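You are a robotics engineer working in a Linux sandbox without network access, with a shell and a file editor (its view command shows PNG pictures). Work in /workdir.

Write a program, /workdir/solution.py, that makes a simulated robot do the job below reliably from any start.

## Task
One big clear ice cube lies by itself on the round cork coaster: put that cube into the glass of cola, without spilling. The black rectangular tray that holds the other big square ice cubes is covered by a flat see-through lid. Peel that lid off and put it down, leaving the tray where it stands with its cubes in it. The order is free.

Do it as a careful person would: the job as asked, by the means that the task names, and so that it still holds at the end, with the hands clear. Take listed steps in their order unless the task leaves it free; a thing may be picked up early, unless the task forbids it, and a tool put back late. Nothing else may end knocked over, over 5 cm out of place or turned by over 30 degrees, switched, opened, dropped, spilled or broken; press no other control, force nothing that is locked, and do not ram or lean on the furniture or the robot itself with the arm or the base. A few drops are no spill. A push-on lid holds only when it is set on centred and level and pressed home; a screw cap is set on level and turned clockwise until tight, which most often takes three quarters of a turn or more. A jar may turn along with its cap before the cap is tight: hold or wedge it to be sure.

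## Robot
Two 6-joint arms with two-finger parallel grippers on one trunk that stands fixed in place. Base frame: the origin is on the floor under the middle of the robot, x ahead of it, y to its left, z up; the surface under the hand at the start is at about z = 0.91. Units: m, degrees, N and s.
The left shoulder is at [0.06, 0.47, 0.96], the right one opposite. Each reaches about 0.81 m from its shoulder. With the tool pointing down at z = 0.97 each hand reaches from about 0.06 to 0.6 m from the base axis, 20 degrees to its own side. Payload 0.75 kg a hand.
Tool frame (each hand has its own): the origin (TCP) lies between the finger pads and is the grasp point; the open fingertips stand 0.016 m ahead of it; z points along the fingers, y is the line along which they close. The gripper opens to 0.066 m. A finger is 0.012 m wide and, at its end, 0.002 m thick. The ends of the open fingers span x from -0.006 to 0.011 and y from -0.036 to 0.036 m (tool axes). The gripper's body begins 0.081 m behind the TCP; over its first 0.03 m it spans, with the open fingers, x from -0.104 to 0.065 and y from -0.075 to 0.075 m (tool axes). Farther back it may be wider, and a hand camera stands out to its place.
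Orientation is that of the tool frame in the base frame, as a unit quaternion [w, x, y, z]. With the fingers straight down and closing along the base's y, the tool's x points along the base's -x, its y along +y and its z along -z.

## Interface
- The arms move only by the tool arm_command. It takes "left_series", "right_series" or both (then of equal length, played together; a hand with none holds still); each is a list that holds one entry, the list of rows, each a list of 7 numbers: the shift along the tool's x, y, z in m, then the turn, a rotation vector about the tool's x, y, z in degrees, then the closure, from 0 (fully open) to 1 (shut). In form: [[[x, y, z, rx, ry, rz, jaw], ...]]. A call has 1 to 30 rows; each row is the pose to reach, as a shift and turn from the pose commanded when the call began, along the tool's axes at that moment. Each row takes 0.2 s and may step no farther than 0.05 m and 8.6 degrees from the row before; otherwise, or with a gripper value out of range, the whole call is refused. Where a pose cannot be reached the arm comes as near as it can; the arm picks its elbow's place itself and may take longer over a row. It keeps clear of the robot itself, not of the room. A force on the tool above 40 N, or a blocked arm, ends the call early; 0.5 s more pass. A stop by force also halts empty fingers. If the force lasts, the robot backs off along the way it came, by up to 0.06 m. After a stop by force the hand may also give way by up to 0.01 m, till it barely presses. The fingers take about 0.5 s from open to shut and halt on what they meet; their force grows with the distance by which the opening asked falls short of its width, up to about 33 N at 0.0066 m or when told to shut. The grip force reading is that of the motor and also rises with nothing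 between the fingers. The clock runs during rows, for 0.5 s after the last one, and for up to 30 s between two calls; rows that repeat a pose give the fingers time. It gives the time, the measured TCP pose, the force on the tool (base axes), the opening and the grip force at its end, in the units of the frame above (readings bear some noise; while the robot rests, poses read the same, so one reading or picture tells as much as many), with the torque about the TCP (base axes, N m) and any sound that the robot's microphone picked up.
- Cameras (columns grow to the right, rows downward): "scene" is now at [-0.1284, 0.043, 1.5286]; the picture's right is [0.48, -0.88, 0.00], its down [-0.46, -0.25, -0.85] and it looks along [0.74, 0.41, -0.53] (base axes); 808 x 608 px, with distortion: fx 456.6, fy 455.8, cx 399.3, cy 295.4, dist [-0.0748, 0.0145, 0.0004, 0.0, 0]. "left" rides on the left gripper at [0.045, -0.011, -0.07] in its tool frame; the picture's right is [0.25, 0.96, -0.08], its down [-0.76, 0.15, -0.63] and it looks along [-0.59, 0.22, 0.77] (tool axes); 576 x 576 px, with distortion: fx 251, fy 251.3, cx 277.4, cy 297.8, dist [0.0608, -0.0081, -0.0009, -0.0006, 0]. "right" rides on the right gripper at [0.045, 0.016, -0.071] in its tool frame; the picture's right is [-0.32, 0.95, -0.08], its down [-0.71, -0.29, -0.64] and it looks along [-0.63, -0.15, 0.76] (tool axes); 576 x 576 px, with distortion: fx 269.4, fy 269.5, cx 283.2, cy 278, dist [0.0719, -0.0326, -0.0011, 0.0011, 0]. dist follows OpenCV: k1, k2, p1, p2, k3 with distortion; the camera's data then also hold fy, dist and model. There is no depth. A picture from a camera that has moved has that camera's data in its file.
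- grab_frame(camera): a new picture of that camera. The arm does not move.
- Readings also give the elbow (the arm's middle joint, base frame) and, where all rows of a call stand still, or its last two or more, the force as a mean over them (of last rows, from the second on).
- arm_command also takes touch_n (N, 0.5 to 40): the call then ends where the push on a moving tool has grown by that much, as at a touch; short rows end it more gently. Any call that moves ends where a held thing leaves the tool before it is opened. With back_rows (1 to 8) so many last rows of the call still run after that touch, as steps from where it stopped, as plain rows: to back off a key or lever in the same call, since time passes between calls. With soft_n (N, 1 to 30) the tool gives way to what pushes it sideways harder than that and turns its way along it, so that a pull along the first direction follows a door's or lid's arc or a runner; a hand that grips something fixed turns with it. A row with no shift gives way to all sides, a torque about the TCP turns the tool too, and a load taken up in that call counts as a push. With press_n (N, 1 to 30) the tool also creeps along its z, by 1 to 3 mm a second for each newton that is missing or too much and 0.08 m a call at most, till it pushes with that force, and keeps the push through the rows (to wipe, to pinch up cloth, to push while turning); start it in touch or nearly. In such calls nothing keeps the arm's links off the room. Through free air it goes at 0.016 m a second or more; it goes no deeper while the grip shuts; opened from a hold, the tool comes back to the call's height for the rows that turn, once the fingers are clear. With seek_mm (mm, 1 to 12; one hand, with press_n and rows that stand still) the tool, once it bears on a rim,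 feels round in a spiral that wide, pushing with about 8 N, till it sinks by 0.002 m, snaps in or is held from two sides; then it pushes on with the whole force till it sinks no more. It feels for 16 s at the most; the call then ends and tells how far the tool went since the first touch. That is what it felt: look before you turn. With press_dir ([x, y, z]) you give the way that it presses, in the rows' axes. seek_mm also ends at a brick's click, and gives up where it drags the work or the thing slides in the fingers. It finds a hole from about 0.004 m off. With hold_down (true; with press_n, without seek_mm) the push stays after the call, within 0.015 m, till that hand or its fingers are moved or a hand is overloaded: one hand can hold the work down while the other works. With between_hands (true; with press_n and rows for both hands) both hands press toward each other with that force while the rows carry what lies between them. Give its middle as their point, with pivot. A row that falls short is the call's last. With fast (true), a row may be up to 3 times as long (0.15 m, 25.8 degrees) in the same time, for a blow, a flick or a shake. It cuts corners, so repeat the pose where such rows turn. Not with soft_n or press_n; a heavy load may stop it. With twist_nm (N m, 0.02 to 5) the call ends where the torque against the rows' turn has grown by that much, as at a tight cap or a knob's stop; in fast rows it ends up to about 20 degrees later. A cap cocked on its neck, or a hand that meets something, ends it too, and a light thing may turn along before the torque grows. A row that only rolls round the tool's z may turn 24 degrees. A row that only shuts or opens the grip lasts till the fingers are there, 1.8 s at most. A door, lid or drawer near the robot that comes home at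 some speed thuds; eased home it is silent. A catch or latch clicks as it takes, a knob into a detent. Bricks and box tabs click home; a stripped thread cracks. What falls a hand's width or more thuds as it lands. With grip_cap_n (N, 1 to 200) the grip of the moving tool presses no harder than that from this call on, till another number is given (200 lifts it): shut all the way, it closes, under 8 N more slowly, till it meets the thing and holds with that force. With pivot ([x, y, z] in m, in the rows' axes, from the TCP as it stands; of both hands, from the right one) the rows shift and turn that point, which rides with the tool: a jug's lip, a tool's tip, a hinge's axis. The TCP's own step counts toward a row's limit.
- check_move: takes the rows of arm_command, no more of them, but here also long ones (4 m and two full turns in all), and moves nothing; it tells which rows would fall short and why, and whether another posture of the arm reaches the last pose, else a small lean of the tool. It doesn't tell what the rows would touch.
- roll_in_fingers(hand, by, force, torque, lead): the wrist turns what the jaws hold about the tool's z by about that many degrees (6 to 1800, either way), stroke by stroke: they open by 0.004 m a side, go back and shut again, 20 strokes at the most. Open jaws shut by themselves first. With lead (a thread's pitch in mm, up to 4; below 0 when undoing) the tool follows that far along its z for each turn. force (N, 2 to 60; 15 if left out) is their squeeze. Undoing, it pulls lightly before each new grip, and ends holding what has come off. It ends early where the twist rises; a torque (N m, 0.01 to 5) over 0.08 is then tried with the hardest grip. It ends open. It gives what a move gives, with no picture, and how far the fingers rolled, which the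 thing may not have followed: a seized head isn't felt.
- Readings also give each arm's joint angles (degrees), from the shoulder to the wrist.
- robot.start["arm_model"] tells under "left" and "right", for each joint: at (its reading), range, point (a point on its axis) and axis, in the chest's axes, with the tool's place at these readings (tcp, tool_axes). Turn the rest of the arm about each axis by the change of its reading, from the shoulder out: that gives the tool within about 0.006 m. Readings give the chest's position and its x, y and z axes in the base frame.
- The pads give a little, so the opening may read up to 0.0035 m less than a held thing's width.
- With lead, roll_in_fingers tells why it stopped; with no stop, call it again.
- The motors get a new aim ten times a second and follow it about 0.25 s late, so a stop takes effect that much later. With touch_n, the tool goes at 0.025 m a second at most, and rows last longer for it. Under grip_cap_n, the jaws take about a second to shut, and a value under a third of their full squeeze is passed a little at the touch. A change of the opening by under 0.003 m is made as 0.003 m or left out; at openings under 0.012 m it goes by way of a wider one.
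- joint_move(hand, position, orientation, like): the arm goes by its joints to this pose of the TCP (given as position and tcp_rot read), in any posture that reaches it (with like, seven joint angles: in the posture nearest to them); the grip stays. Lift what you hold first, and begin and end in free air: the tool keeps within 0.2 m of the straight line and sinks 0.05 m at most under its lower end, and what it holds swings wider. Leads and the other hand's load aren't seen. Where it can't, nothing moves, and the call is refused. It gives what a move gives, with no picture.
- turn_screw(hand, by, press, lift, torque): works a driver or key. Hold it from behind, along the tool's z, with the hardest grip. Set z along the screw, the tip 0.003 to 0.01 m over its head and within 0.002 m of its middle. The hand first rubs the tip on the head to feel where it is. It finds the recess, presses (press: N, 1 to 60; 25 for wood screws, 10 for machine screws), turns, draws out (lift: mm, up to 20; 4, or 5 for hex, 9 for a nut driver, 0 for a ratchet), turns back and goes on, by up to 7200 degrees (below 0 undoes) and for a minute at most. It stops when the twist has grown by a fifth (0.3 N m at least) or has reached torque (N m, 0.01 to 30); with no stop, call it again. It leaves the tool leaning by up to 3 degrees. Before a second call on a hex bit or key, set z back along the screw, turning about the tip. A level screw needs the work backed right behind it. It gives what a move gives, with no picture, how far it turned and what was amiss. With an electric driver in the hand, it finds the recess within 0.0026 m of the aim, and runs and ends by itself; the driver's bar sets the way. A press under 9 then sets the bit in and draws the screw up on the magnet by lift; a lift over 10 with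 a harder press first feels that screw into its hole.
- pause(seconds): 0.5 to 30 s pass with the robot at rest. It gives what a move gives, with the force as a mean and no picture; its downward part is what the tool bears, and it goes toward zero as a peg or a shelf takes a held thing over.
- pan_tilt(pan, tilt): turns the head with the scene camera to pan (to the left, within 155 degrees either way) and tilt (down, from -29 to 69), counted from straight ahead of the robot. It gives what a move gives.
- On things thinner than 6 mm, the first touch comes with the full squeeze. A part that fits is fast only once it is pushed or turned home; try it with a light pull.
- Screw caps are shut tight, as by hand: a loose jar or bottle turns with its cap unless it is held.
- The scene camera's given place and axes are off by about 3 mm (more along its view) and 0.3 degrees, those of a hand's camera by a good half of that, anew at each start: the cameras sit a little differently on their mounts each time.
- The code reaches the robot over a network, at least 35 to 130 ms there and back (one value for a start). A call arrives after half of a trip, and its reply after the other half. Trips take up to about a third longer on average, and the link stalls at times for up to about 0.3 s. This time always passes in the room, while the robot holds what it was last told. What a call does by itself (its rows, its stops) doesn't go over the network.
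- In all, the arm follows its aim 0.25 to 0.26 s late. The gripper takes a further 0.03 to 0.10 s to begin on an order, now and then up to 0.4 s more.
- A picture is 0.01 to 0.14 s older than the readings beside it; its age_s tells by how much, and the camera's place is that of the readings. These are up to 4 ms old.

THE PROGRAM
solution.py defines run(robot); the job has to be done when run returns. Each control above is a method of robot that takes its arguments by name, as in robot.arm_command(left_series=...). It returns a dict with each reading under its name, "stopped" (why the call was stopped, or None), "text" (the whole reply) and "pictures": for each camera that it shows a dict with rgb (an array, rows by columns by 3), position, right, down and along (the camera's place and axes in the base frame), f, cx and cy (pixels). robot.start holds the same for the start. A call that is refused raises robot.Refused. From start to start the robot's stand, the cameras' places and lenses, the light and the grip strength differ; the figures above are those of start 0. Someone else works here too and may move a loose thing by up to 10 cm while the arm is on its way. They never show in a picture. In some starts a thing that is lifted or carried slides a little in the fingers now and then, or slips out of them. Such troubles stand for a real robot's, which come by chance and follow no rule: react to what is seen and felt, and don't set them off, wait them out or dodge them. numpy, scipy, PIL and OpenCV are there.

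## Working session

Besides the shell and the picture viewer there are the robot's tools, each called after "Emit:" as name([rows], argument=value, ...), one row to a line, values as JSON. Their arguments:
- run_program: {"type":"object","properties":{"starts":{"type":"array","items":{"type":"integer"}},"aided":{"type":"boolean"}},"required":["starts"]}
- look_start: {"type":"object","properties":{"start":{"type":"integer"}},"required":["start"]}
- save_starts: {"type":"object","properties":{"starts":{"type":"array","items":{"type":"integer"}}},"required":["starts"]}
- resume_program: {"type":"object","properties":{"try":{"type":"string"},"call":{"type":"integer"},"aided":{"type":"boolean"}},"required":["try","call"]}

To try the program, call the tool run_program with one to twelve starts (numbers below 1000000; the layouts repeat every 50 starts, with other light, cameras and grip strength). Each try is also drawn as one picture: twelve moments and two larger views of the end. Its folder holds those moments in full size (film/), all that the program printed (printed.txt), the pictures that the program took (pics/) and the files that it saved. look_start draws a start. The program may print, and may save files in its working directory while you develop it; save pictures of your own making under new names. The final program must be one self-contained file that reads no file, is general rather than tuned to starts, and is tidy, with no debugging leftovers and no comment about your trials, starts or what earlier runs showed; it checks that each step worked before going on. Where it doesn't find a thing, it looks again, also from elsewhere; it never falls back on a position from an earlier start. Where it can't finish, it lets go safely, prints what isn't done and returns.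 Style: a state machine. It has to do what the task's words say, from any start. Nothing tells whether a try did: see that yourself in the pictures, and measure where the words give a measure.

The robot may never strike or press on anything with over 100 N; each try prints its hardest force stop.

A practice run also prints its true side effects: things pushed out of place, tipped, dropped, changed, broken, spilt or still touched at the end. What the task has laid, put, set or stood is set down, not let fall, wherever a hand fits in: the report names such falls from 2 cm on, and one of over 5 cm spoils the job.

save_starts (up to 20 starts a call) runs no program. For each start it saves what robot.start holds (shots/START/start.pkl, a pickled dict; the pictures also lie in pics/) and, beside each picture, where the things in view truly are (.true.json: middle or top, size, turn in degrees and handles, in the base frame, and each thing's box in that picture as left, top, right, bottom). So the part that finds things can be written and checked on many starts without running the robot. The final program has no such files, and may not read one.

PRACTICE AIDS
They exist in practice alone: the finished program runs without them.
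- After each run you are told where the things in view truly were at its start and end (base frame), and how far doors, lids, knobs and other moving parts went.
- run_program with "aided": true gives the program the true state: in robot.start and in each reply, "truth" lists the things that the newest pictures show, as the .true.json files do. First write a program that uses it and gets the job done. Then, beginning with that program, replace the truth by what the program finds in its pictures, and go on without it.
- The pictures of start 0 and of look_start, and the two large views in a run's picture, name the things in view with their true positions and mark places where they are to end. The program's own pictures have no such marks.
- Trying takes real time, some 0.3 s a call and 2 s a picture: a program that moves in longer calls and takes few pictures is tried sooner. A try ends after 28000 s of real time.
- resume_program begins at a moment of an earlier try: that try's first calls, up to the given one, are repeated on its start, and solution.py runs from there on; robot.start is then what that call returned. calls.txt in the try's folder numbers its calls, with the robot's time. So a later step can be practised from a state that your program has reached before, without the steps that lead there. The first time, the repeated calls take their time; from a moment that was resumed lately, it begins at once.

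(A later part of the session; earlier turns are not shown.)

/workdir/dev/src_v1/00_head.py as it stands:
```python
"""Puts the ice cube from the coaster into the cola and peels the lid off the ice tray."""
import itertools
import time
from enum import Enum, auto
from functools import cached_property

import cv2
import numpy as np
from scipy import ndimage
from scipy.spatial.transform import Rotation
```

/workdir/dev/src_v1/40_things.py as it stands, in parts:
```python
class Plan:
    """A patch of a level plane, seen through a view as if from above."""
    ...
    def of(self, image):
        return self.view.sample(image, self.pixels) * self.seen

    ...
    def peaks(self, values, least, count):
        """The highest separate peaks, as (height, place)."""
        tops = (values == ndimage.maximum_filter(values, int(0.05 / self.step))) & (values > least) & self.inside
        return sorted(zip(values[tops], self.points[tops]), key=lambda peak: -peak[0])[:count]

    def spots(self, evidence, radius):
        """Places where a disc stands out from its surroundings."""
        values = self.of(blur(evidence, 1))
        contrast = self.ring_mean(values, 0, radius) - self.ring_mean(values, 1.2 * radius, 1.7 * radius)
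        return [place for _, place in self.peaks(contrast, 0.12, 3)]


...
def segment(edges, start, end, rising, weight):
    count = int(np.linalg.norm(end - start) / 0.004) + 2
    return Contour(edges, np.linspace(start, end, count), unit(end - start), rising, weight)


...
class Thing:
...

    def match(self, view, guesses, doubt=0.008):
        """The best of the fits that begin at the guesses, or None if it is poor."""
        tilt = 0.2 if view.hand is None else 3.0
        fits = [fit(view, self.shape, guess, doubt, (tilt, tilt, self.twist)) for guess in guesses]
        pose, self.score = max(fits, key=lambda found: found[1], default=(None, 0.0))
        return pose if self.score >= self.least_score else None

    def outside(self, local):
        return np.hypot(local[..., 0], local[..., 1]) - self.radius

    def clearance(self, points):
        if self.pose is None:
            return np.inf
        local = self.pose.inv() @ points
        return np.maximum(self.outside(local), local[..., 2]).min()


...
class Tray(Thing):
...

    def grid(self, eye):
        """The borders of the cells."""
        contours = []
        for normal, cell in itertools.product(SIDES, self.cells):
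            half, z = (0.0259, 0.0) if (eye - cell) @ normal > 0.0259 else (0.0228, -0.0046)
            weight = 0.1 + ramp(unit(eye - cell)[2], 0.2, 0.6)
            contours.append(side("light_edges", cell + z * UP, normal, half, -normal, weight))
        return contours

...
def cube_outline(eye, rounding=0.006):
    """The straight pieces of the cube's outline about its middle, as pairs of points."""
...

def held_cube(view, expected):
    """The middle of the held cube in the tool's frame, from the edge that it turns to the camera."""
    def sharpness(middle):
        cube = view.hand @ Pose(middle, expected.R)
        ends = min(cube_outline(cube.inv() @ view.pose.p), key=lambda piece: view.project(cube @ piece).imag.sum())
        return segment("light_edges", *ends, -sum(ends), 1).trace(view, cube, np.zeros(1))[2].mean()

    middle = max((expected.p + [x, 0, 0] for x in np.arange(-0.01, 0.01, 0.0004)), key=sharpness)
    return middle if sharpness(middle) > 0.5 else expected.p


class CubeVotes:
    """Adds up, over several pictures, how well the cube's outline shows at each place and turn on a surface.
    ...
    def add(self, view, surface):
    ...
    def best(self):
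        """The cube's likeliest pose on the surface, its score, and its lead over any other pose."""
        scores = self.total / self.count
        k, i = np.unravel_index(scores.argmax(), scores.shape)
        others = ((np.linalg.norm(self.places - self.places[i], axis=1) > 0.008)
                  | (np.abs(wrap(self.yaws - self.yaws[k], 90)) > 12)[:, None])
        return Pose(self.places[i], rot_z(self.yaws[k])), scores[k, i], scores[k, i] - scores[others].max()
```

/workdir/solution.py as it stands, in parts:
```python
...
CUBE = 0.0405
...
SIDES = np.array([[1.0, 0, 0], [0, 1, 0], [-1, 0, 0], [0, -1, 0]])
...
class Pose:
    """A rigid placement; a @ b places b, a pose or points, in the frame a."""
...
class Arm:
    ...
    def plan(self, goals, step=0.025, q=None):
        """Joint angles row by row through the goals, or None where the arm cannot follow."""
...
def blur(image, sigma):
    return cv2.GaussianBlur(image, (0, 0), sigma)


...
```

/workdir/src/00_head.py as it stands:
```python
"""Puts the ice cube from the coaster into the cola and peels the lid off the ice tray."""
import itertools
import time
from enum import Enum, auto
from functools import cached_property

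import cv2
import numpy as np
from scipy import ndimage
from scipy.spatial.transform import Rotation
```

```bash
cd /workdir && cat src/50_bench.py src/60_job.py
```

```text
# ---------------------------------------------------------------- the workplace

class Bench:
    """What is known of the counter, and the ways to look and move over it. The left arm works, the right watches."""

    def __init__(self, robot):
        self.robot = robot
        self.arm, self.watcher = Arm(robot, "left"), Arm(robot, "right")
        self.things = self.tray, self.glass, self.coaster = Tray(), Glass(), Coaster()
        self.counter = COUNTER_GUESS
        self.overviews = []

    def foot(self, point):
        return vec(*point[:2], self.counter)

    @property
    def middle(self):
        return self.foot(self.arm.chain.shoulder + vec(0.4, -0.15, 0))

    def bearing(self, point):
        return heading(point - self.arm.chain.shoulder)

    def clearance(self, points, ignore=None):
        return min(thing.clearance(points) for thing in self.things if thing is not ignore)

    def head_view(self):
        return View(self.robot.grab_frame(camera="scene")["pictures"]["scene"])

    def overview(self):
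        self.park(self.arm)
        self.overviews.append(self.head_view())
        return self.overviews[-1]

    def outlooks(self):
        """One view of the counter after another."""
        yield self.overview()
        yield self.arm.look()
        pan, tilt = self.robot.start["head pan, tilt"]
        for turned in (pan - 20, pan + 20):
            self.robot.pan_tilt(pan=turned, tilt=42)
            view = self.head_view()
            self.robot.pan_tilt(pan=pan, tilt=tilt)
            yield view
        for bearing in [self.bearing(thing.pose.p) for thing in self.things if thing.pose] + [-20, -45]:
            self.park(self.arm, bearing, 20)
            yield self.arm.look()
            yield self.head_view()

    def survey(self, *needed):
        """Finds the things anew, looking on from elsewhere until the needed ones have been seen."""
        unseen = list(self.things)
        for view in self.outlooks():
            unseen = [thing for thing in unseen if not self.spot(thing, view)]
            if not set(unseen) & set(needed):
                return
        for thing in needed:
            if thing.pose is None:
                raise Setback(f"the {thing.name} is nowhere to be seen")

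    def spot(self, thing, view):
        """Looks for a thing all over a distant view. The tray's size tells the height of the counter."""
        pose = thing.match(view, thing.guesses(view, self.middle, 0.6), 0.025)
        if pose is None or thing.score < thing.least_score + 0.07:
            return False
        if thing is self.tray and view.hand is None and abs(pose.p[2] - thing.height - COUNTER_GUESS) < 0.025:
            self.counter = pose.p[2] - thing.height
        scale = (self.counter + thing.height - view.pose.p[2]) / (pose.p[2] - view.pose.p[2])
        if abs(scale - 1) > 0.15:
            return False
        if thing is self.coaster and view.hand is None:
            thing.radius *= scale
        thing.pose = Pose(view.pose.p + scale * (pose.p - view.pose.p), pose.R).levelled(self.counter + thing.height)
        return True

    def sight(self, thing, guess=None):
        """A close view and the thing's pose in it. That pose shares the errors of the hand's readings."""
        view = self.arm.look()
        pose = guess and thing.match(view, [guess])
        if not pose or thing.score < thing.least_score + 0.1:
            around = thing.guesses(view, thing.pose.p - thing.height * UP, 0.14)
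            pose = thing.match(view, [pose or thing.pose] + around)
        if not pose:
            raise Setback(f"the {thing.name} is not where it seemed to be")
        if np.linalg.norm(pose.p - thing.pose.p) > 0.035:
            thing.pose = pose.levelled(thing.pose.p[2])
        return view, pose

    def newcomers(self):
        """The tops of cube-sized things that have turned up on the counter or the tray since the first overview."""
        view = self.overview()
        change = np.minimum(np.abs(blur(view.light - self.overviews[0].light, 1.5)), 0.2)
        change *= cv2.erode(np.minimum(view.light, self.overviews[0].light), np.ones((5, 5))) > -1.2
        places = []
        for place in Plan(view, Pose(self.middle + CUBE / 2 * UP), 0.6).spots(change, 0.6 * CUBE, 0.015, 8):
            ray = view.pose.p - place
            higher = place + self.tray.height * ray / ray[2]
            if self.tray.clearance(self.foot(higher)) < 0:
                places.append(higher + CUBE / 2 * UP)
            elif self.glass.clearance(place) > 0 and self.coaster.clearance(self.foot(place) - CUBE * UP) > -CUBE / 2:
                places.append(place + CUBE / 2 * UP)
        return places

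    def bare_share(self, points, views):
        """The share of a table of points that any of the views shows as plain grey counter."""
        bare = [view.sample((view.light > -0.9) & (np.abs(view.warmth) < 0.3), view.project(points)) for view in views]
        return np.max(bare, axis=0).mean()

    def easiest(self, options, route, ignore=None):
        """Of (cost, choice) pairs the best choice whose route the hand can follow, clear of the things."""
        least, best = np.inf, None
        for cost, choice in sorted(options, key=lambda option: option[0]):
            if cost >= least:
                break
            poses = route(choice)
            room = self.clearance(np.concatenate([pose @ HAND_POINTS for pose in poses]), ignore)
            if room < 0.005:
                continue
            postures = list(itertools.takewhile(lambda q: q is not None, map(self.arm.chain.posture, poses)))
            if len(postures) == len(poses):
                cost += max(0, 50 - np.degrees(min(q[2] for q in postures))) + 1000 * max(0, 0.025 - room)
                if cost < least:
                    least, best = cost, choice
        if best is None:
            raise Setback("the hand has no way to get there")
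        return best

    def travel(self, arm, goal, hanging=0.03, **options):
        """Goes to the goal by the joints, with the shoulder raised so that the hand passes over everything."""
        end = arm.chain.posture(goal)
        if end is None:
            raise Setback(f"the {arm.hand} arm cannot reach {goal.p.round(3)}")

        def raised(q):
            while q[1] > arm.chain.limits[1, 0]:
                pose = arm.chain.pose(q)
                if min((pose @ HAND_POINTS)[:, 2].min(), pose.p[2] - hanging) > self.counter + SAFE_HEIGHT:
                    break
                q = q - vec(0, 0.01, 0, 0, 0, 0)
            return q

        arm.swing(*map(raised, np.linspace(arm.q, end, 5)), end, **options)

    def park(self, arm, bearing=0.0, lean=0.0):
        """Folds an arm up over the counter, out of the way of the other one and of the head camera."""
        place = arm.chain.shoulder + rot_z(bearing) @ vec(0.22 + 0.003 * lean, 0, 0.2)
        self.travel(arm, Pose(place, tool_axes(bearing, lean)))


class TrayWatch:
    """The right hand's camera, posted beside the tray to tell when one end of it leaves the counter."""

    def __init__(self, bench):
        self.arm, self.tray = bench.watcher, bench.tray
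        self.resting = self.latest = None
        tray = self.tray.pose
        for place in np.linspace(tray @ vec(-0.03, -0.23, 0.15), self.arm.chain.shoulder + vec(0.25, 0, 0.2), 25):
            post = Pose(place, tool_axes(heading(tray.p - place), 38))
            if self.arm.chain.posture(post, elbow=45) is not None:
                bench.travel(self.arm, post)
                break

    def note_rest(self):
        view = self.arm.look()
        pose = self.tray.match(view, [self.latest or self.tray.pose], 0.012)
        self.resting = self.latest = pose and fit(view, self.tray.grid, pose, 0.004, 1.5)[0]

    def pitch(self):
        """Degrees by which the near end has risen, or None where the tray is out of sight."""
        if self.resting is None:
            return None
        self.latest = fit(self.arm.look(), self.tray.grid, self.latest, 0.004, 1.5)[0]
        return np.degrees(rotvec_of(self.resting.R.T @ self.latest.R)[1])


# ---------------------------------------------------------------- the job

# Ways of the lower fingertip: mm along the tray and above its top, and the hand's lean in degrees.
LID_SIGHTS = [(-140, 100, 55), (-120, 45, 55), (-112, -5, 55)]
LID_PEEL = [(-58, 30, 55), (-47, 38, 52), (-35, 42, 50), (-35, 50, 50), (-35, 55, 50), (-35, 59, 50), (-18, 61, 50),
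            (0, 63, 50), (0, 70, 50), (0, 75, 50), (0, 80, 50), (0, 85, 50), (0, 90, 50), (2, 96, 50), (5, 102, 52),
            (9, 108, 55), (15, 114, 58), (24, 120, 62), (34, 127, 66), (42, 136, 70), (45, 148, 70), (45, 165, 70)]
# The same about the place on the counter where the lid is to lie.
LID_LAY = [(10, 170, 52), (10, 135, 50), (0, 110, 48), (-25, 85, 45), (-50, 55, 43), (-65, 30, 40), (-72, 18, 38)]
LID_LEAVE = [(-75, 14, 25), (-82, 16, 20), (-100, 50, 20)]


def lip_pose(frame, x, z, lean, gap=0.0):
    """The hand with one finger over the other and the lower one's tip at x, z (mm) of the frame."""
    R = tool_axes(0, lean, 90)
    return frame @ Pose(vec(x, 0, z) / 1000 - R @ [0, -gap / 2, FINGERTIP], R)


def pointing(point, R, back):
    """The hand with these axes, that far back from a point."""
    return Pose(point - back * R[:, 2], R)


class State(Enum):
    BEGIN = auto()
    CHOOSE = auto()
    FIND_CUBE = auto()
    SEEK_CUBE = auto()
    TAKE_CUBE = auto()
    FIND_GLASS = auto()
    RELEASE_CUBE = auto()
    CALM_COLA = auto()
    CHECK_GLASS = auto()
    FIND_TRAY = auto()
    CATCH_LID = auto()
    PEEL_LID = auto()
    LAY_LID = auto()
    CHECK_TRAY = auto()
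    BACK_OFF = auto()
    LET_GO = auto()
    RETIRE = auto()
    END = auto()


AFTER_SETBACK = {State.BACK_OFF: State.CHOOSE, State.LET_GO: State.RETIRE, State.RETIRE: State.END}


class Job:
    """The state machine. Each state is the method of its name, which returns the next state or raises Setback."""

    def __init__(self, robot):
        self.robot, self.bench = robot, Bench(robot)
        self.arm = self.bench.arm
        self.cube_tries, self.lid_tries = 5, 4
        self.cube_done = self.lid_off = self.lid_laid = False
        self.stray = None                # the cube, once it is looked for off the coaster
        self.seen = self.votes = None    # the latest sight of the coaster or the stray cube
        self.grasp = self.held = None    # the hand where it took the cube, and the cube in the hand
        self.rim = self.axes = None      # the latest sight of the glass, and the hand's axes over it
        self.top = self.watch = None     # the latest sight of the tray
        self.covered = None              # the tray's place, chinks and cubes before the lid is touched

    def run(self):
        state = State.BEGIN
        while state is not State.END:
            try:
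                state = getattr(self, state.name.lower())()
            except (Setback, self.robot.Refused) as trouble:
                print(f"{state.name}: {trouble}")
                state = AFTER_SETBACK.get(state, State.BACK_OFF)
        if not self.cube_done:
            print("Not done: the ice cube is not in the cola.")
        if not self.lid_laid:
            print(f"Not done: the lid is not {'put down' if self.lid_off else 'peeled off'}.")

    def begin(self):
        self.arm.take_hold()
        self.bench.watcher.take_hold()
        self.bench.park(self.bench.watcher)
        return State.CHOOSE

    def choose(self):
        bench = self.bench
        if not self.cube_done and self.cube_tries > 0:
            self.cube_tries -= 1
            if self.held and not self.holds_cube():
                return State.CHECK_GLASS
            bench.survey(bench.coaster, bench.glass)
            return State.FIND_GLASS if self.holds_cube() else State.FIND_CUBE
        if not self.lid_laid and self.lid_tries > 0 and not self.holds_cube():
            self.lid_tries -= 1
            if not self.lid_off:
                bench.survey(bench.tray)
                return State.FIND_TRAY
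            if self.holds_lid():
                return State.LAY_LID
        return State.LET_GO

    # ------------------------------------------------------------ the cube

    def holds_cube(self):
        return abs(self.arm.gap - CUBE) < 0.004 and self.arm.opening < self.arm.gap - 0.0015

    def see_cube(self):
        """The cube's pose by one more picture, and whether that is beyond doubt."""
        before = self.seen
        view, self.seen = self.bench.sight(self.stray or self.bench.coaster, before)
        shift = np.inf if before is None else np.linalg.norm(self.seen.p - before.p)
        if self.stray:
            return self.seen @ self.stray.middle, shift < 0.012
        if shift > 0.025:
            self.votes = CubeVotes(0.036, True)
        self.votes.add(view, self.seen)
        cube, score, lead = self.votes.best()
        return self.seen @ cube, self.votes.count > 1 and score > 0.2 and lead > 0.16 / self.votes.count

    def close_in(self, middle):
        """Looks for the cube at a place from ever nearer and from both sides; tells whether it is there."""
        bench, self.seen = self.bench, None
        for swing, back in ((0, 0.1), (0, 0.06), (25, 0.06), (-25, 0.06)):
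            options = [(lean + abs(yaw - swing), tool_axes(bench.bearing(middle) + yaw, lean))
                       for lean in range(5, 66, 5) for yaw in (swing, swing / 2)]
            R = bench.easiest(options, lambda axes: [pointing(middle, axes, back)], bench.coaster)
            if self.seen is None:
                bench.travel(self.arm, pointing(middle, R, back), opening=MAX_GAP)
            else:
                self.arm.move(pointing(middle, R, back))
            cube, certain = self.see_cube()
            if certain:
                return True
            middle = cube.p if self.stray else self.seen.p + CUBE / 2 * UP
        return False

    def find_cube(self):
        self.stray = None
        return State.TAKE_CUBE if self.close_in(self.bench.coaster.pose.p + CUBE / 2 * UP) else State.SEEK_CUBE

    def seek_cube(self):
        self.stray = Cube()
        for top in self.bench.newcomers()[:4]:
            self.stray.pose = Pose(top)
            with suppress(Setback):
                if self.close_in(top - CUBE / 2 * UP):
                    return State.TAKE_CUBE
        raise Setback("the ice cube is nowhere to be seen")

    def take_cube(self):
        """Takes the cube by two faces, as upright as the arm allows; skewed fingers turn it as they close."""
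        arm, bench = self.arm, self.bench
        cube = self.seen @ (self.stray.middle if self.stray else self.votes.best()[0])
        tilt = cube.R @ rot_z(-heading(cube.R[:, 0]))
        bearing = bench.bearing(cube.p)
        nearest = wrap(heading(cube.R[:, 0]) - bearing, 90)
        options = [(lean + 4 * skew + 0.1 * abs(face), tilt @ tool_axes(bearing + face - np.sign(face) * skew, lean))
                   for face in (nearest - 90, nearest, nearest + 90)
                   for skew in range(0, 25, 4) for lean in range(5, 61, 5)]
        R = bench.easiest(options, lambda axes: [pointing(cube.p, axes, back) for back in (0.07, 0.012)], bench.coaster)
        arm.move(pointing(cube.p, R, 0.07), pointing(cube.p, R, 0.06))
        again, _ = self.see_cube()
        if np.linalg.norm(again.p - cube.p) > 0.025:
            raise Setback("the ice cube has been moved")
        self.grasp = pointing(again.p, R, CUBE_AHEAD)
        arm.move(pointing(again.p, R, 0.045), self.grasp, step=0.008)
        arm.grip(0, rows=5, grip_cap_n=12)
        if not self.holds_cube():
            raise Setback("the fingers did not close on the cube's faces")
        self.held = Pose([0, 0, CUBE_AHEAD], R.T @ tilt @ rot_z(heading(R[:, 1])))
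        arm.move(pointing(again.p + 0.015 * UP, R, CUBE_AHEAD + 0.01), step=0.008)
        return State.FIND_GLASS

    def over_glass(self, height, point=(0, 0, FINGERTIP)):
        """The hand with a point of the tool that high over the middle of the rim."""
        return Pose(self.rim.p + height * UP - self.axes @ point, self.axes)

    def find_glass(self):
        arm, bench, glass = self.arm, self.bench, self.bench.glass
        self.rim, before = glass.pose, None
        for height in (0.06, 0.035, 0.035, 0.035):
            ends = [self.rim.p + z * UP for z in (height, -0.04)]
            options = [(1.5 * lean, tool_axes(bench.bearing(self.rim.p), lean)) for lean in range(0, 51, 3)]
            self.axes = bench.easiest(options, lambda axes: [pointing(end, axes, CUBE_AHEAD) for end in ends], glass)
            if before is None:
                bench.travel(arm, self.over_glass(height, self.held.p), hanging=0.045)
            else:
                arm.move(self.over_glass(height, self.held.p), step=0.012)
            if not self.holds_cube():
                raise Setback("the cube has slipped out of the fingers")
            view, self.rim = bench.sight(glass, before)
            if before and np.linalg.norm(before.p - self.rim.p) < 0.008:
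                self.held.p = held_cube(view, self.held)
                return State.RELEASE_CUBE
            before = self.rim
        raise Setback("the views of the glass do not agree")

    def steady_cube(self, *gaps):
        """The fingers go through these gaps, hold the cube down until the cola is calm, and let it up slowly."""
        arm = self.arm
        down = [arm.q] + arm.plan([self.over_glass(-0.04)], 0.014)
        arm.follow([arm.q] * len(gaps) + down, [*gaps] + [0.012] * len(down), rest=12, grip_cap_n=200)
        arm.move(self.over_glass(-0.004), step=0.0013)

    def release_cube(self):
        """Left to itself, a cube this big can go on rocking until the cola slops over, so it is steadied at once."""
        arm = self.arm
        arm.move(*(self.over_glass(height, self.held.p) for height in (0.03, -0.017)), step=0.005)
        arm.grip(arm.gap - 0.0025, rows=1)
        self.steady_cube(CUBE + 0.0055, 0.012)
        return State.CALM_COLA

    def calm_cola(self):
        calm = 0
        for _ in range(8):
            waves = self.bench.glass.waves([self.arm.look() for _ in range(3)], self.rim)
            calm = calm + 1 if waves < 0.04 else 0
            if calm == 2:
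                break
            if waves > 0.4:
                self.steady_cube()
            time.sleep(0.3)
        self.arm.move(self.over_glass(0.015), step=0.008)
        return State.CHECK_GLASS

    def check_glass(self):
        glass, self.held = self.bench.glass, None
        self.bench.travel(self.arm, self.over_glass(0.04))
        self.arm.grip(MAX_GAP, rows=1)
        view = self.arm.look()
        self.cube_done = glass.ice_shown(view, glass.match(view, [self.rim]) or self.rim) > 0.9
        return State.CHOOSE

    # ------------------------------------------------------------ the lid

    def holds_lid(self):
        return self.arm.opening == 0 and 0.0008 < self.arm.gap < 0.0036

    def view_tray(self):
        """The tray's place, the blackness of its chinks and the number of cubes in it."""
        bench = self.bench
        bench.travel(self.arm, lip_pose(bench.tray.pose, *LID_SIGHTS[0], MAX_GAP), opening=MAX_GAP, grip_cap_n=200)
        view, self.top = bench.sight(bench.tray)
        return (self.top.p, *bench.tray.inspect(view, self.top))

    def find_tray(self):
        shown = self.view_tray()
        self.covered = self.covered or shown
        if np.sum(shown[1] > self.covered[1] + 0.4) >= 5:
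            self.lid_off = True
            return State.CHOOSE
        self.watch = TrayWatch(self.bench)
        return State.CATCH_LID

    def tip(self, x, z):
        return lip_pose(self.top, x, z, 55, 0.03)

    def catch_lid(self):
        """The lower finger slides up the tray's end wall and past its flange, taking the lid's lip along."""
        arm, bench = self.arm, self.bench
        for wall in (-79, -77, -80):
            for sight in LID_SIGHTS[1:]:
                arm.move(lip_pose(self.top, *sight, MAX_GAP), opening=MAX_GAP)
                before, self.top = self.top, bench.sight(bench.tray, self.top)[1]
                if np.linalg.norm(before.p - self.top.p) > 0.025:
                    raise Setback("the tray has been moved")
            arm.move(self.tip(-100, -15), opening=0.03, step=0.008)
            self.watch.note_rest()
            arm.move(self.tip(wall, -15), step=0.003)
            for more in range(5):
                arm.move(self.tip(wall - 0.5 * more, 15 + 3 * more), step=0.001, rest=5)
                if (self.watch.pitch() or 0) < 2.2:
                    break
            for _ in range(2):
                arm.move(self.tip(-67, 10), opening=0.03, step=0.003)
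                arm.move(lip_pose(self.top, -66, 16, 55), opening=0, rest=4)
                if arm.gap < 0.0036:
                    break
            if self.holds_lid():
                return State.PEEL_LID
            arm.move(self.tip(-67, 10), opening=0.03, rest=3)
            arm.move(self.tip(-72, 4), self.tip(-105, 4), step=0.004)
        raise Setback("the lid's lip does not come between the fingers")

    def peel_lid(self):
        """Pulls the lid up and over in small steps, and waits for it to give wherever the tray begins to rise."""
        arm, patience = self.arm, 400
        for waypoint in LID_PEEL:
            arm.move(lip_pose(self.top, *waypoint), step=0.002)
            for _ in range(15):
                if not self.holds_lid():
                    raise Setback("the lid has slipped out of the fingers")
                pitch = self.watch.pitch()
                if pitch is None:
                    arm.wait(15)
                if abs(pitch or 0) < 3 or patience <= 0:
                    break
                arm.wait(6)
                patience -= 6
        self.lid_off = True
        return State.LAY_LID

    def lid_place(self):
        """A frame on bare counter, on the arm's side of the tray, in which the lid can be laid."""
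        bench = self.bench
        views = [bench.overviews[-1], bench.head_view()]
        sheet = np.array([[(x, y, 0) for x in np.linspace(-0.1, 0.13, 24)] for y in np.linspace(-0.065, 0.065, 14)])
        options = []
        for x, y, swing in itertools.product(np.arange(-0.06, 0.13, 0.02), np.arange(0.14, 0.43, 0.02), (-25, 0, 25)):
            middle = bench.foot(bench.tray.pose @ vec(x, y, 0))
            place = Pose(middle, rot_z(bench.bearing(middle) + swing))
            room = bench.clearance(place @ sheet)
            if room > 0.02:
                cost = 100 * np.hypot(x, y) + 0.2 * abs(swing) + 500 * max(0, 0.05 - room)
                options.append((cost + 60 * (1 - bench.bare_share(place @ sheet, views)), place))
        return bench.easiest(options, lambda frame: [lip_pose(frame, *point) for point in LID_LAY + LID_LEAVE])

    def lay_down(self, place):
        """Sets the hanging lid on its far edge, draws it out flat and slips the lower finger from under it."""
        arm = self.arm
        self.bench.travel(arm, lip_pose(place, *LID_LAY[0]), hanging=0.15, step=0.05)
        if not self.holds_lid():
            raise Setback("the lid has slipped out of the fingers")
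        arm.move(*(lip_pose(place, *point) for point in LID_LAY[1:]), step=0.006)
        arm.move(lip_pose(place, *LID_LAY[-1], 0.024), opening=0.024, step=0.004, rest=3)
        arm.move(*(lip_pose(place, *point, 0.024) for point in LID_LEAVE), step=0.004)

    def lay_lid(self):
        self.lay_down(self.lid_place())
        self.arm.grip(0, rows=1)
        if self.holds_lid():
            raise Setback("the lid clings to the fingers")
        self.lid_laid = True
        return State.CHECK_TRAY

    def check_tray(self):
        place, _, cubes = self.view_tray()
        if np.linalg.norm(place - self.covered[0]) > 0.05:
            print("The tray no longer stands where it stood.")
        if cubes < self.covered[2]:
            print("Not all of the cubes are to be seen in the tray.")
        return State.CHOOSE

    # ------------------------------------------------------------ leaving

    def back_off(self):
        arm = self.arm
        arm.take_hold()
        self.bench.watcher.take_hold()
        self.lid_off = self.lid_laid or self.lid_off and self.holds_lid()
        if not self.holds_cube() and not self.lid_off:
            arm.grip(min(arm.gap + 0.008, MAX_GAP), rows=1)
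        arm.move(arm.aim @ Pose([0, 0, -0.04]), step=0.008)
        return State.CHOOSE

    def let_go(self):
        """What is still in the hand goes back to where it was taken from."""
        arm = self.arm
        if self.holds_cube():
            clear = self.grasp @ Pose([0, 0, -0.04])
            self.bench.travel(arm, clear, hanging=0.045)
            arm.move(self.grasp, step=0.005)
            arm.grip(MAX_GAP, rows=1)
            arm.move(clear, step=0.008)
            return State.CHOOSE
        if self.holds_lid():
            self.lay_down(self.top)
        return State.RETIRE

    def retire(self):
        self.bench.park(self.bench.watcher)
        self.bench.park(self.arm)
        return State.END


def run(robot):
    Job(robot).run()
```

```bash
cd /workdir && cat dev/b.sh dev/full.py dev/x4.py dev/x3.py dev/base.py dev/s2.sh; ls; ls runs 2>/dev/null | tail -5
```

```text
cd /workdir; cat src/00_head.py dev/devx.py src/05_const.py src/[1-9]*.py dev/full.py ${1:+dev/$1} > solution.py


_f=lambda v:' '.join(f'{x:.0f}' for x in np.ravel(v))
def instrument(r,job):
    out=open('say.txt','w'); st={'s':''}
    def say(t): print(f"{job.arm.reading['time']:4.0f} {st['s']:12s} {t}",file=out,flush=True)
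    def tp(n,top=1):
        t=r.truth[n]; return Pose(vec(*t['centre'][:2],t['foot_top_z'][top]),rot_z(wrap(t['yaw'],180)))
    def status():
        a=job.arm; T=r.truth; s=f"g{a.gap*1000:.1f} el{np.degrees(a.q[2]):.0f} F{a.reading['left_ft_force'][2]:.0f}"
        try:
            if 'lid' in st['s'] or 'tray' in st['s']:
                t0=r.T0[T_TRAY]; F=Pose(np.array(t0['centre'])+[0,0,.0255],rot_z(wrap(t0['yaw'],180)))
                loc=lambda n,F: f"{_f(F.inv()@T[n]['centre']*1000)} y{wrap(T[n]['yaw']-heading(F.R[:,0]),180):.0f} t{T[n]['tilt']} [{_f((np.array(T[n]['foot_top_z'])-F.p[2])*1000)}]"
                s+=f" tip {_f((st.get('place') if st['s']=='lay_lid' else job.top).inv()@(a.pose@[0,-a.gap/2,.016])*1000)} | tray {loc(T_TRAY,F)} | lid {loc(T_LID,st.get('place') if st['s']=='lay_lid' else F)}"
            else:
                c=T[T_CUBE]; s+=f" cube in tool {_f(a.pose.inv()@c['centre']*1000)} y{wrap(c['yaw']-heading(a.pose.R[:,1]),90):.0f} t{c['tilt']} lean {np.degrees(np.arccos(min(1,-a.pose.R[2,2]))):.0f} | cube-rim {_f((vec(*c['centre'])-tp(T_GLASS).p)*1000)}"
        except Exception as e: pass
        return s
    for S in State:
        n=S.name.lower()
        if hasattr(job,n):
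            def w(f=getattr(job,n),n=n):
                st['s']=r.tag=n
                try: return f()
                except Exception as e: say(f'!!! {e!r}'[:200]); raise
            setattr(job,n,w)
    def after(obj,name,msg):
        f=getattr(obj,name)
        def w(*a,**k):
            v=f(*a,**k)
            try: m=msg(v,*a,**k)
            except Exception as e: m=f'{name} ? {e!r}'
            if m: say(m)
            return v
        setattr(obj,name,w)
    N={'ice cube':T_CUBE,'coaster':'coaster','glass of cola':T_GLASS,'ice tray':T_TRAY}
    err=lambda t,P: f"err {_f((P.p-tp(N[t.name]).p)*1000)}" if N[t.name] in r.truth else f'at {_f(P.p*1000)}'
    after(job.arm,'send',lambda v,*a,**k: status())
    after(job.arm,'wait',lambda v,*a,**k: 'wait '+status())
    after(job.bench,'spot',lambda v,t,view: f"spot {t.name} {'hand' if view.hand else 'head'} {t.score:.2f} {err(t,t.pose) if v else 'NO'} r{t.radius*1000:.1f} #{len(r.log)-1}")
    after(job.bench,'sight',lambda v,t,*a: f"sight {t.name} {t.score:.2f} {err(t,v[1])} #{len(r.log)-1}")
    after(CubeVotes,'add',lambda v,s,*a: (lambda b: f"votes {_f(b[0].p*1000)} y{heading(b[0].R[:,0]):.0f} {b[1]:.2f} lead {b[2]:.2f}"+(f" true y{r.truth[T_CUBE]['yaw']%90:.0f}" if T_CUBE in r.truth else ''))(s.best()))
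    after(Glass,'ice_shown',lambda v,*a: f'ice {v:.2f}')
    def m(v,s,views,pose):
        if T_CUBE not in r.truth: return f"waves {v:.2f}"
        A=np.array([[*(vec(*e['truth'][T_CUBE]['centre'])-e['truth'][T_GLASS]['centre'])[:2]*1000,e['truth'][T_CUBE]['tilt']] for e in r.log[-3:]])
        return f"waves {v:.2f} ({_f(A.mean(0))}~{np.ptp(A[:,:2],axis=0).max():.0f})"
    after(Glass,'waves',m)
    after(Tray,'inspect',lambda v,*a: f'inspect {np.round(v[0],1)} {v[1]}')
    after(TrayWatch,'pitch',lambda v,s: f'pitch {v and round(v,1)} #{len(r.log)-1}')
    after(TrayWatch,'note_rest',lambda v,s: f'rest {s.tray.score:.2f} {s.resting and err(s.tray,s.resting)} #{len(r.log)-1}')
    after(job,'lid_place',lambda v: (st.update(place=v),f'place {_f(job.bench.tray.pose.inv()@v.p*1000)} y{heading(v.R[:,0]):.0f}')[1])
    after(job.bench,'newcomers',lambda v: 'new '+' | '.join(_f(p*1000) for p in v)+f" true {r.truth.get(T_CUBE,{}).get('centre')} #{len(r.log)-1}")
    after(job,'retire',lambda v: job.bench.head_view() and 'end')
    return say,after
def run(robot):
    r=Spy(robot); job=Job(r); say,after=instrument(r,job)
    if 'tweak' in globals(): tweak(r,job,say,after)
    try: job.run()
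    finally: r.save()
def tweak(r,job,say,after):
    job.lid_laid=True; job.retire=lambda: State.END
    rng=np.random.default_rng(r.n); drops=list(rng.uniform(.25,.6,2)); fg=job.find_glass
    def f():
        if not drops: return fg()
        a=job.arm; fol=a.follow; k=drops.pop()
        def cut(path,**o):
            a.follow=fol; n=int(len(path)*(.15+k)); fol(path[:n+2],opening=[0]*n+[.046]*2); raise Setback('dropped on purpose')
        a.follow=cut; return fg()
    job.find_glass=f
def tweak(r,job,say,after):
    job.lid_done=True
    def m(v,s,views,pose):
        A=np.array([[*(vec(*e['truth'][T_CUBE]['centre'])-e['truth'][T_GLASS]['centre'])[:2]*1000,e['truth'][T_CUBE]['tilt']] for e in r.log[-3:]])
        return f"waves {v:.2f} ({_f(A.mean(0))}~{np.ptp(A[:,:2],axis=0).max():.0f})"
    after(Glass,'waves',m)
    job.retire=lambda: State.END
import sys,pickle,json,glob,time
for f in sorted(glob.glob('/workdir/src/*.py')): exec(compile(open(f).read(),f,'exec'))
np.set_printoptions(precision=4, suppress=True, linewidth=170)
sys.path.insert(0,'/workdir/dev')
from mont import mont,lab
T_CUBE='big ice cube in the cola';T_GLASS='glass of cola';T_TRAY='big-cube ice tray';T_LID='lid of the big-cube ice tray'
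def shot(n):
    st=pickle.load(open(f'/workdir/shots/{n}/start.pkl','rb')); T={}
    for c in('left','right','scene'):
        for t in json.load(open(f'/workdir/shots/{n}/pics/000_{c}.true.json'))['things']: T[t['name']]=t
    return st,T
class Fake:
    def __init__(s,st): s.start=st
def mkview(e):
    if e['cam']=='scene': return View(e['pic'])
    r=e['read']; h=e['cam']; w,x,y,z=r[h+'_tcp_rot']
    return View(e['pic'],Pose(r[h+'_position'],Rotation.from_quat([x,y,z,w]).as_matrix()),r[h+'_finger_gap'])
def logs(pat,tags=None):
    for p in sorted(sum((glob.glob(f'/workdir/runs/{q}/log.pkl') for q in pat.split(',')),[])):
        for i,e in enumerate(pickle.load(open(p,'rb'))):
            if tags is None or e['tag'] in tags.split(','): yield p.split('/')[-2].replace('_start','/')+f':{i}',e
def tpose(t,top=True): return Pose(vec(*t['centre'][:2],t['foot_top_z'][int(top)]),rot_z(t['yaw']))
def overlay(v,sets,size=440,pad=1.25,gamma=.7,mask=False):
    px=[v.project(P) for P,_ in sets]; a=px[0]; a=np.clip(a.real,0,v.rgb.shape[1])+1j*np.clip(a.imag,0,v.rgb.shape[0])
    c=(a.real.max()+a.real.min())/2+1j*(a.imag.max()+a.imag.min())/2; w=max(np.ptp(a.real),np.ptp(a.imag),20)*pad; k=size/w; o=c-w/2*(1+1j)
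    rgb=255*(v.rgb/255)**gamma
    if mask: rgb[...,2]+=(1-v.free)*60
    im=cv2.warpAffine(rgb.clip(0,255).astype(np.uint8),np.array([[k,0,-k*o.real],[0,k,-k*o.imag]]),(size,size),flags=cv2.INTER_CUBIC)
    for a,(_,col) in zip(px,sets):
        if col is None: continue
        for p in (a-o)*k*16: cv2.circle(im,(int(p.real),int(p.imag)),10,col,-1,cv2.LINE_AA,4)
    return im
def pts(shape,pose,v): return np.concatenate([pose@c.points for c in shape(pose.inv()@v.pose.p)])
fm=lambda v,k=1000:' '.join(f'{x*k:5.1f}' for x in np.ravel(v))
Z='/workdir/pics/z.png'
def cubepts(P,v): return np.concatenate([P@np.linspace(a,b,16) for a,b in cube_outline(P.inv()@v.pose.p)])
for d in /workdir/runs/$1*; do echo -n "${d##*start} "; grep -E "release" $d/say.txt | sed -n '2,4p' | sed -E 's/ release_cube//; s/ el[0-9]+//; s/ cube in tool.* t/ t/; s/ \| cube-rim//' | sed -E '2,3s/ lean [0-9]+//' | tr '\n' '|'; grep -h 'waves' $d/say.txt | sed 's/.*waves//' | tr '\n' ' '; grep -h '!!!' $d/say.txt | tr '\n' ' '; echo; done
dev
pics
runs
shots
solution.py
src
start0
summ.py
043_start269
043_start452
043_start474
043_start506
043_start513
```

```bash
cd /workdir && cat > /tmp/p.py <<'EOF'
def sub(path, old, new, n=1):
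    s=open(path).read()
    assert s.count(old)==n, (path, old, s.count(old))
    open(path,'w').write(s.replace(old,new))
EOF
cp /tmp/p.py dev/p.py
cat > /tmp/e.py <<'EOF'
exec(open('/workdir/dev/p.py').read())
T='src/40_things.py'
sub(T,'def spots(self, evidence, radius):','def spots(self, evidence, radius, least=0.12, count=3):')
sub(T,'self.peaks(contrast, 0.12, 3)','self.peaks(contrast, least, count)')
sub('src/00_head.py','import time\n','import time\nfrom contextlib import suppress\n')
sub(T,'''    def grid(self, eye):
''','''    def match(self, view, guesses, doubt=0.008):
        """A middling fit may lie one cell aside, so its neighbours are tried too."""
        pose = super().match(view, guesses, doubt)
        if pose is None or self.score > self.least_score + 0.2:
            return pose
        return super().match(view, [pose] + [pose @ Pose(0.0515 * way) for way in SIDES], min(doubt, 0.008))

    def inspect(self, view, pose):
        """How black the chinks round each cube are, which the lid turns grey, and the number of cubes."""
        plans = [Plan(view, pose @ Pose(cell), 0.025, 0.001) for cell in self.cells]
        cells = [plan.of(blur(view.light, 0.5)) for plan in plans]
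        blackness = np.median(cells) - np.percentile(cells, 2, axis=(1, 2))
        return blackness, int(np.sum(np.median(cells, axis=(1, 2)) > np.median(cells) - 0.6))

    def grid(self, eye):
''')
sub(T,'''def held_cube(view, expected):''','''class Cube(Thing):
    """The cube where it has come to lie off its coaster."""
    name, height, radius, least_score, twist = "ice cube", CUBE, 0.7 * CUBE, 0.4, 5.0
    middle = Pose([0, 0, -CUBE / 2])

    def shape(self, eye):
        return [segment("light_edges", *(self.middle @ ends), -sum(ends), 1) for ends in cube_outline(eye - self.middle.p)]

    def guesses(self, view, near, reach):
        ballots = [CubeVotes(reach / 2, faint, 0.0025) for faint in (False, True)]
        for votes in ballots:
            votes.add(view, Pose(near))
        return [Pose(near - self.middle.p) @ votes.best()[0] for votes in ballots]


def held_cube(view, expected):''')
s=open(T).read().replace('on_cork','faint'); open(T,'w').write(s)
EOF
python3 /tmp/e.py && grep -n "inspect\|percentile" dev/t3[4-6].py | head; cat dev/t36.py; cat dev/devx.py; sh dev/b.sh; python3 -c "
import ast;ast.parse(open('solution.py').read())"
```

```text
exec(open('dev/base.py').read())
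ims=[]
for p in sys.argv[1].split(','):
    n,e=[x for x in logs(p) if x[1]['cam']=='scene'][1]; v=mkview(e); T=e['truth']
    P=tpose(T[T_TRAY],False); P=Pose(P.p,rot_z(wrap(heading(P.R[:,0]),180)))
    pl=Plan(v,P@Pose([0,.15,0]),.45,.002)
    im=np.dstack([pl.of(v.rgb[...,k]) for k in range(3)])[::-1,::-1]
    ims.append(lab(np.ascontiguousarray((255*(im/255)**.8).astype(np.uint8)),n))
mont(ims,4,Z)
import pickle, os, re, json
np.set_printoptions(precision=4, suppress=True, linewidth=160)
MAX_GAP=0.066
T_CUBE='big ice cube in the cola';T_GLASS='glass of cola';T_TRAY='big-cube ice tray';T_LID='lid of the big-cube ice tray'
class Spy:
    """wraps robot, logs pictures and truth"""
    def __init__(s,robot):
        s.r=robot; s.start=robot.start; s.Refused=robot.Refused; s.log=[]; s.truth={}; s.last=robot.start; s.tag=''
        s.note(robot.start); s.n=int(re.search(r'start(\d+)',os.getcwd())[1]); s.T0=dict(s.truth)
    def note(s,rep):
        for t in rep.get('truth') or []: s.truth[t['name']]=t
        if 'left_position' in rep: s.last=rep
        for cam,pic in rep.get('pictures',{}).items():
            s.log.append(dict(tag=s.tag,cam=cam,pic=pic,read={k:v for k,v in s.last.items() if k not in('pictures','truth','text')},truth=dict(s.truth)))
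        return rep
    def __getattr__(s,name):
        f=getattr(s.r,name)
        return lambda **kw: s.note(f(**kw))
    def shot(s,cam,tag=''):
        s.tag=tag; return s.grab_frame(camera=cam)
    def save(s): pickle.dump(s.log,open('log.pkl','wb'))
```

```bash
cd /workdir && cat dev/t35.py; ls runs | sed 's/_start/ /' | awk '{a[$1]=a[$1]" "$2} END{for(k in a) print k":"a[k]}' | sort | tail -16; du -sh runs; df -h . | tail -1
```

```text
exec(open('dev/base.py').read())
def held_offset(view, R):
    offsets=np.arange(-.012,.0121,.0005); S=[]
    g=gradient(view.light-view.warmth,1.2)
    for x in offsets:
        C=view.hand@Pose([x,0,CUBE_AHEAD],R)
        a,b=max((C@np.array(p) for p in cube_outline(C.inv()@view.pose.p)),key=lambda p:-view.project(p.mean(0)).imag)
        px=view.project(np.linspace(a,b,30))[None]; n=1j*(px[0,-1]-px[0,0]); n*=np.sign(n.imag)/abs(n)
        S.append([np.median((view.sample(g,px)*np.conj(n)).real),np.mean((view.sample(view.light_edges,px)*np.conj(n)).real)])
    S=np.array(S); return offsets[S.argmax(0)]*1000,S.max(0)
A=[]
for p in sorted(sum((glob.glob('runs/'+q) for q in sys.argv[1].split(',')),[])):
    L=[(n,e) for n,e in logs(p[5:],'find_glass')]
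    if not L: continue
    v0=mkview([e for n,e in logs(p[5:],'take_cube')][-1]); n,e=L[-1]; v=mkview(e)
    lean=np.degrees(np.arccos(-v0.hand.R[2,2]))
    g=Glass(); T=e['truth']; P=g.match(v,[Pose(tpose(T[T_GLASS]).p)]); P=g.match(v,[P],.004)
    off=vec(*T[T_CUBE]['centre'])-tpose(T[T_GLASS]).p
    c=v.hand.inv()@(P@off); x,s=held_offset(v,tool_axes(0,lean).T)
    print(n,f'{g.score:.2f} lean {lean:.0f}',fm(c),'|',fm(x,1),s.round(2)); A.append([c[0]*1000,*(x-c[0]*1000),g.score])
print(np.mean(A,0),np.std(A,0))
028: 250 253 265
029: 251 252 254 256 262 266 269 274
030: 251
031: 251
032: 251
033: 251
034: 251
035: 251
036: 300 301 312 325 329 334 350 351 362 400 401 412
037: 251
038: 251
039: 251
040: 251
041: 250 251 262 334 351 452 453 455 457 458 460 461
042: 251 334 351 452 453 461 465 469 472 474
043: 262 269 452 474 506 513
3.2G	runs
/dev/vda        252G  4.9G   77G   6% /
```

Emit:
run_program(starts=[474], aided=true)

```text
start 474: the program ran to its end; ended at 394 s after 181 calls; force stops 1, the hardest at 40 N; side effects: none; picture: runs/044_start474/film.png
truly, at the start (base frame, m): big ice cube in the cola middle [0.406, -0.158, 0.928], turned -108.0 degrees; glass of cola middle [0.472, 0.261, 0.948], turned -75.0 degrees; big-cube ice tray middle [0.527, 0.037, 0.927], turned -4.0 degrees; coaster middle [0.406, -0.158, 0.905], turned -108.0 degrees; lid of the big-cube ice tray middle [0.527, 0.037, 0.952], turned -4.0 degrees; domed top of the ice ball mould middle [0.633, -0.198, 0.942], turned -66.0 degrees
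truly, at the end (base frame, m): glass of cola middle [0.471, 0.261, 0.948], turned -75.0 degrees; big-cube ice tray middle [0.521, 0.045, 0.927], turned -3.0 degrees; lid of the spare ice tray middle [0.584, -0.488, 0.952], turned -90.0 degrees; spare ice tray middle [0.584, -0.488, 0.927], turned -90.0 degrees; window handle middle [0.55, 0.655, 1.418], turned to 0.0 degrees (shut 0.0, open 90.0); coaster middle [0.406, -0.158, 0.905], turned -108.0 degrees
truly, parts that move: window handle turns from 0 (shut) to 90 (open) degrees: 0 at the start, 0 to 0 on the way, 0 at the end; top drawer unit drawer slides from 0 (shut) to 475 (open) mm: 0 at the start, 0 to 0 on the way, 0 at the end; second drawer unit drawer slides from 0 (shut) to 475 (open) mm: 0 at the start, 0 to 0 on the way, 0 at the end; left unit drawer slides from 0 (shut) to 475 (open) mm: 0 at the start, 0 to 0 on the way, 0 at the end; ice bucket handle turns from 93 (shut) to -93 (open) degrees: 93 at the start, 93 to 93 on the way, 93 at the end; floor of the far left cell of the big-cube ice tra slides from 0 (shut) to 30 (open) mm: -0 at the start, -0 to -0 on the way, -0 at the end
FIND_GLASS: the left arm was stopped: stopped in row 2 (left hand): the force on the tool passed its limit at 40 N (the readings are from after the stop); the commanded pose is now the measured one
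```

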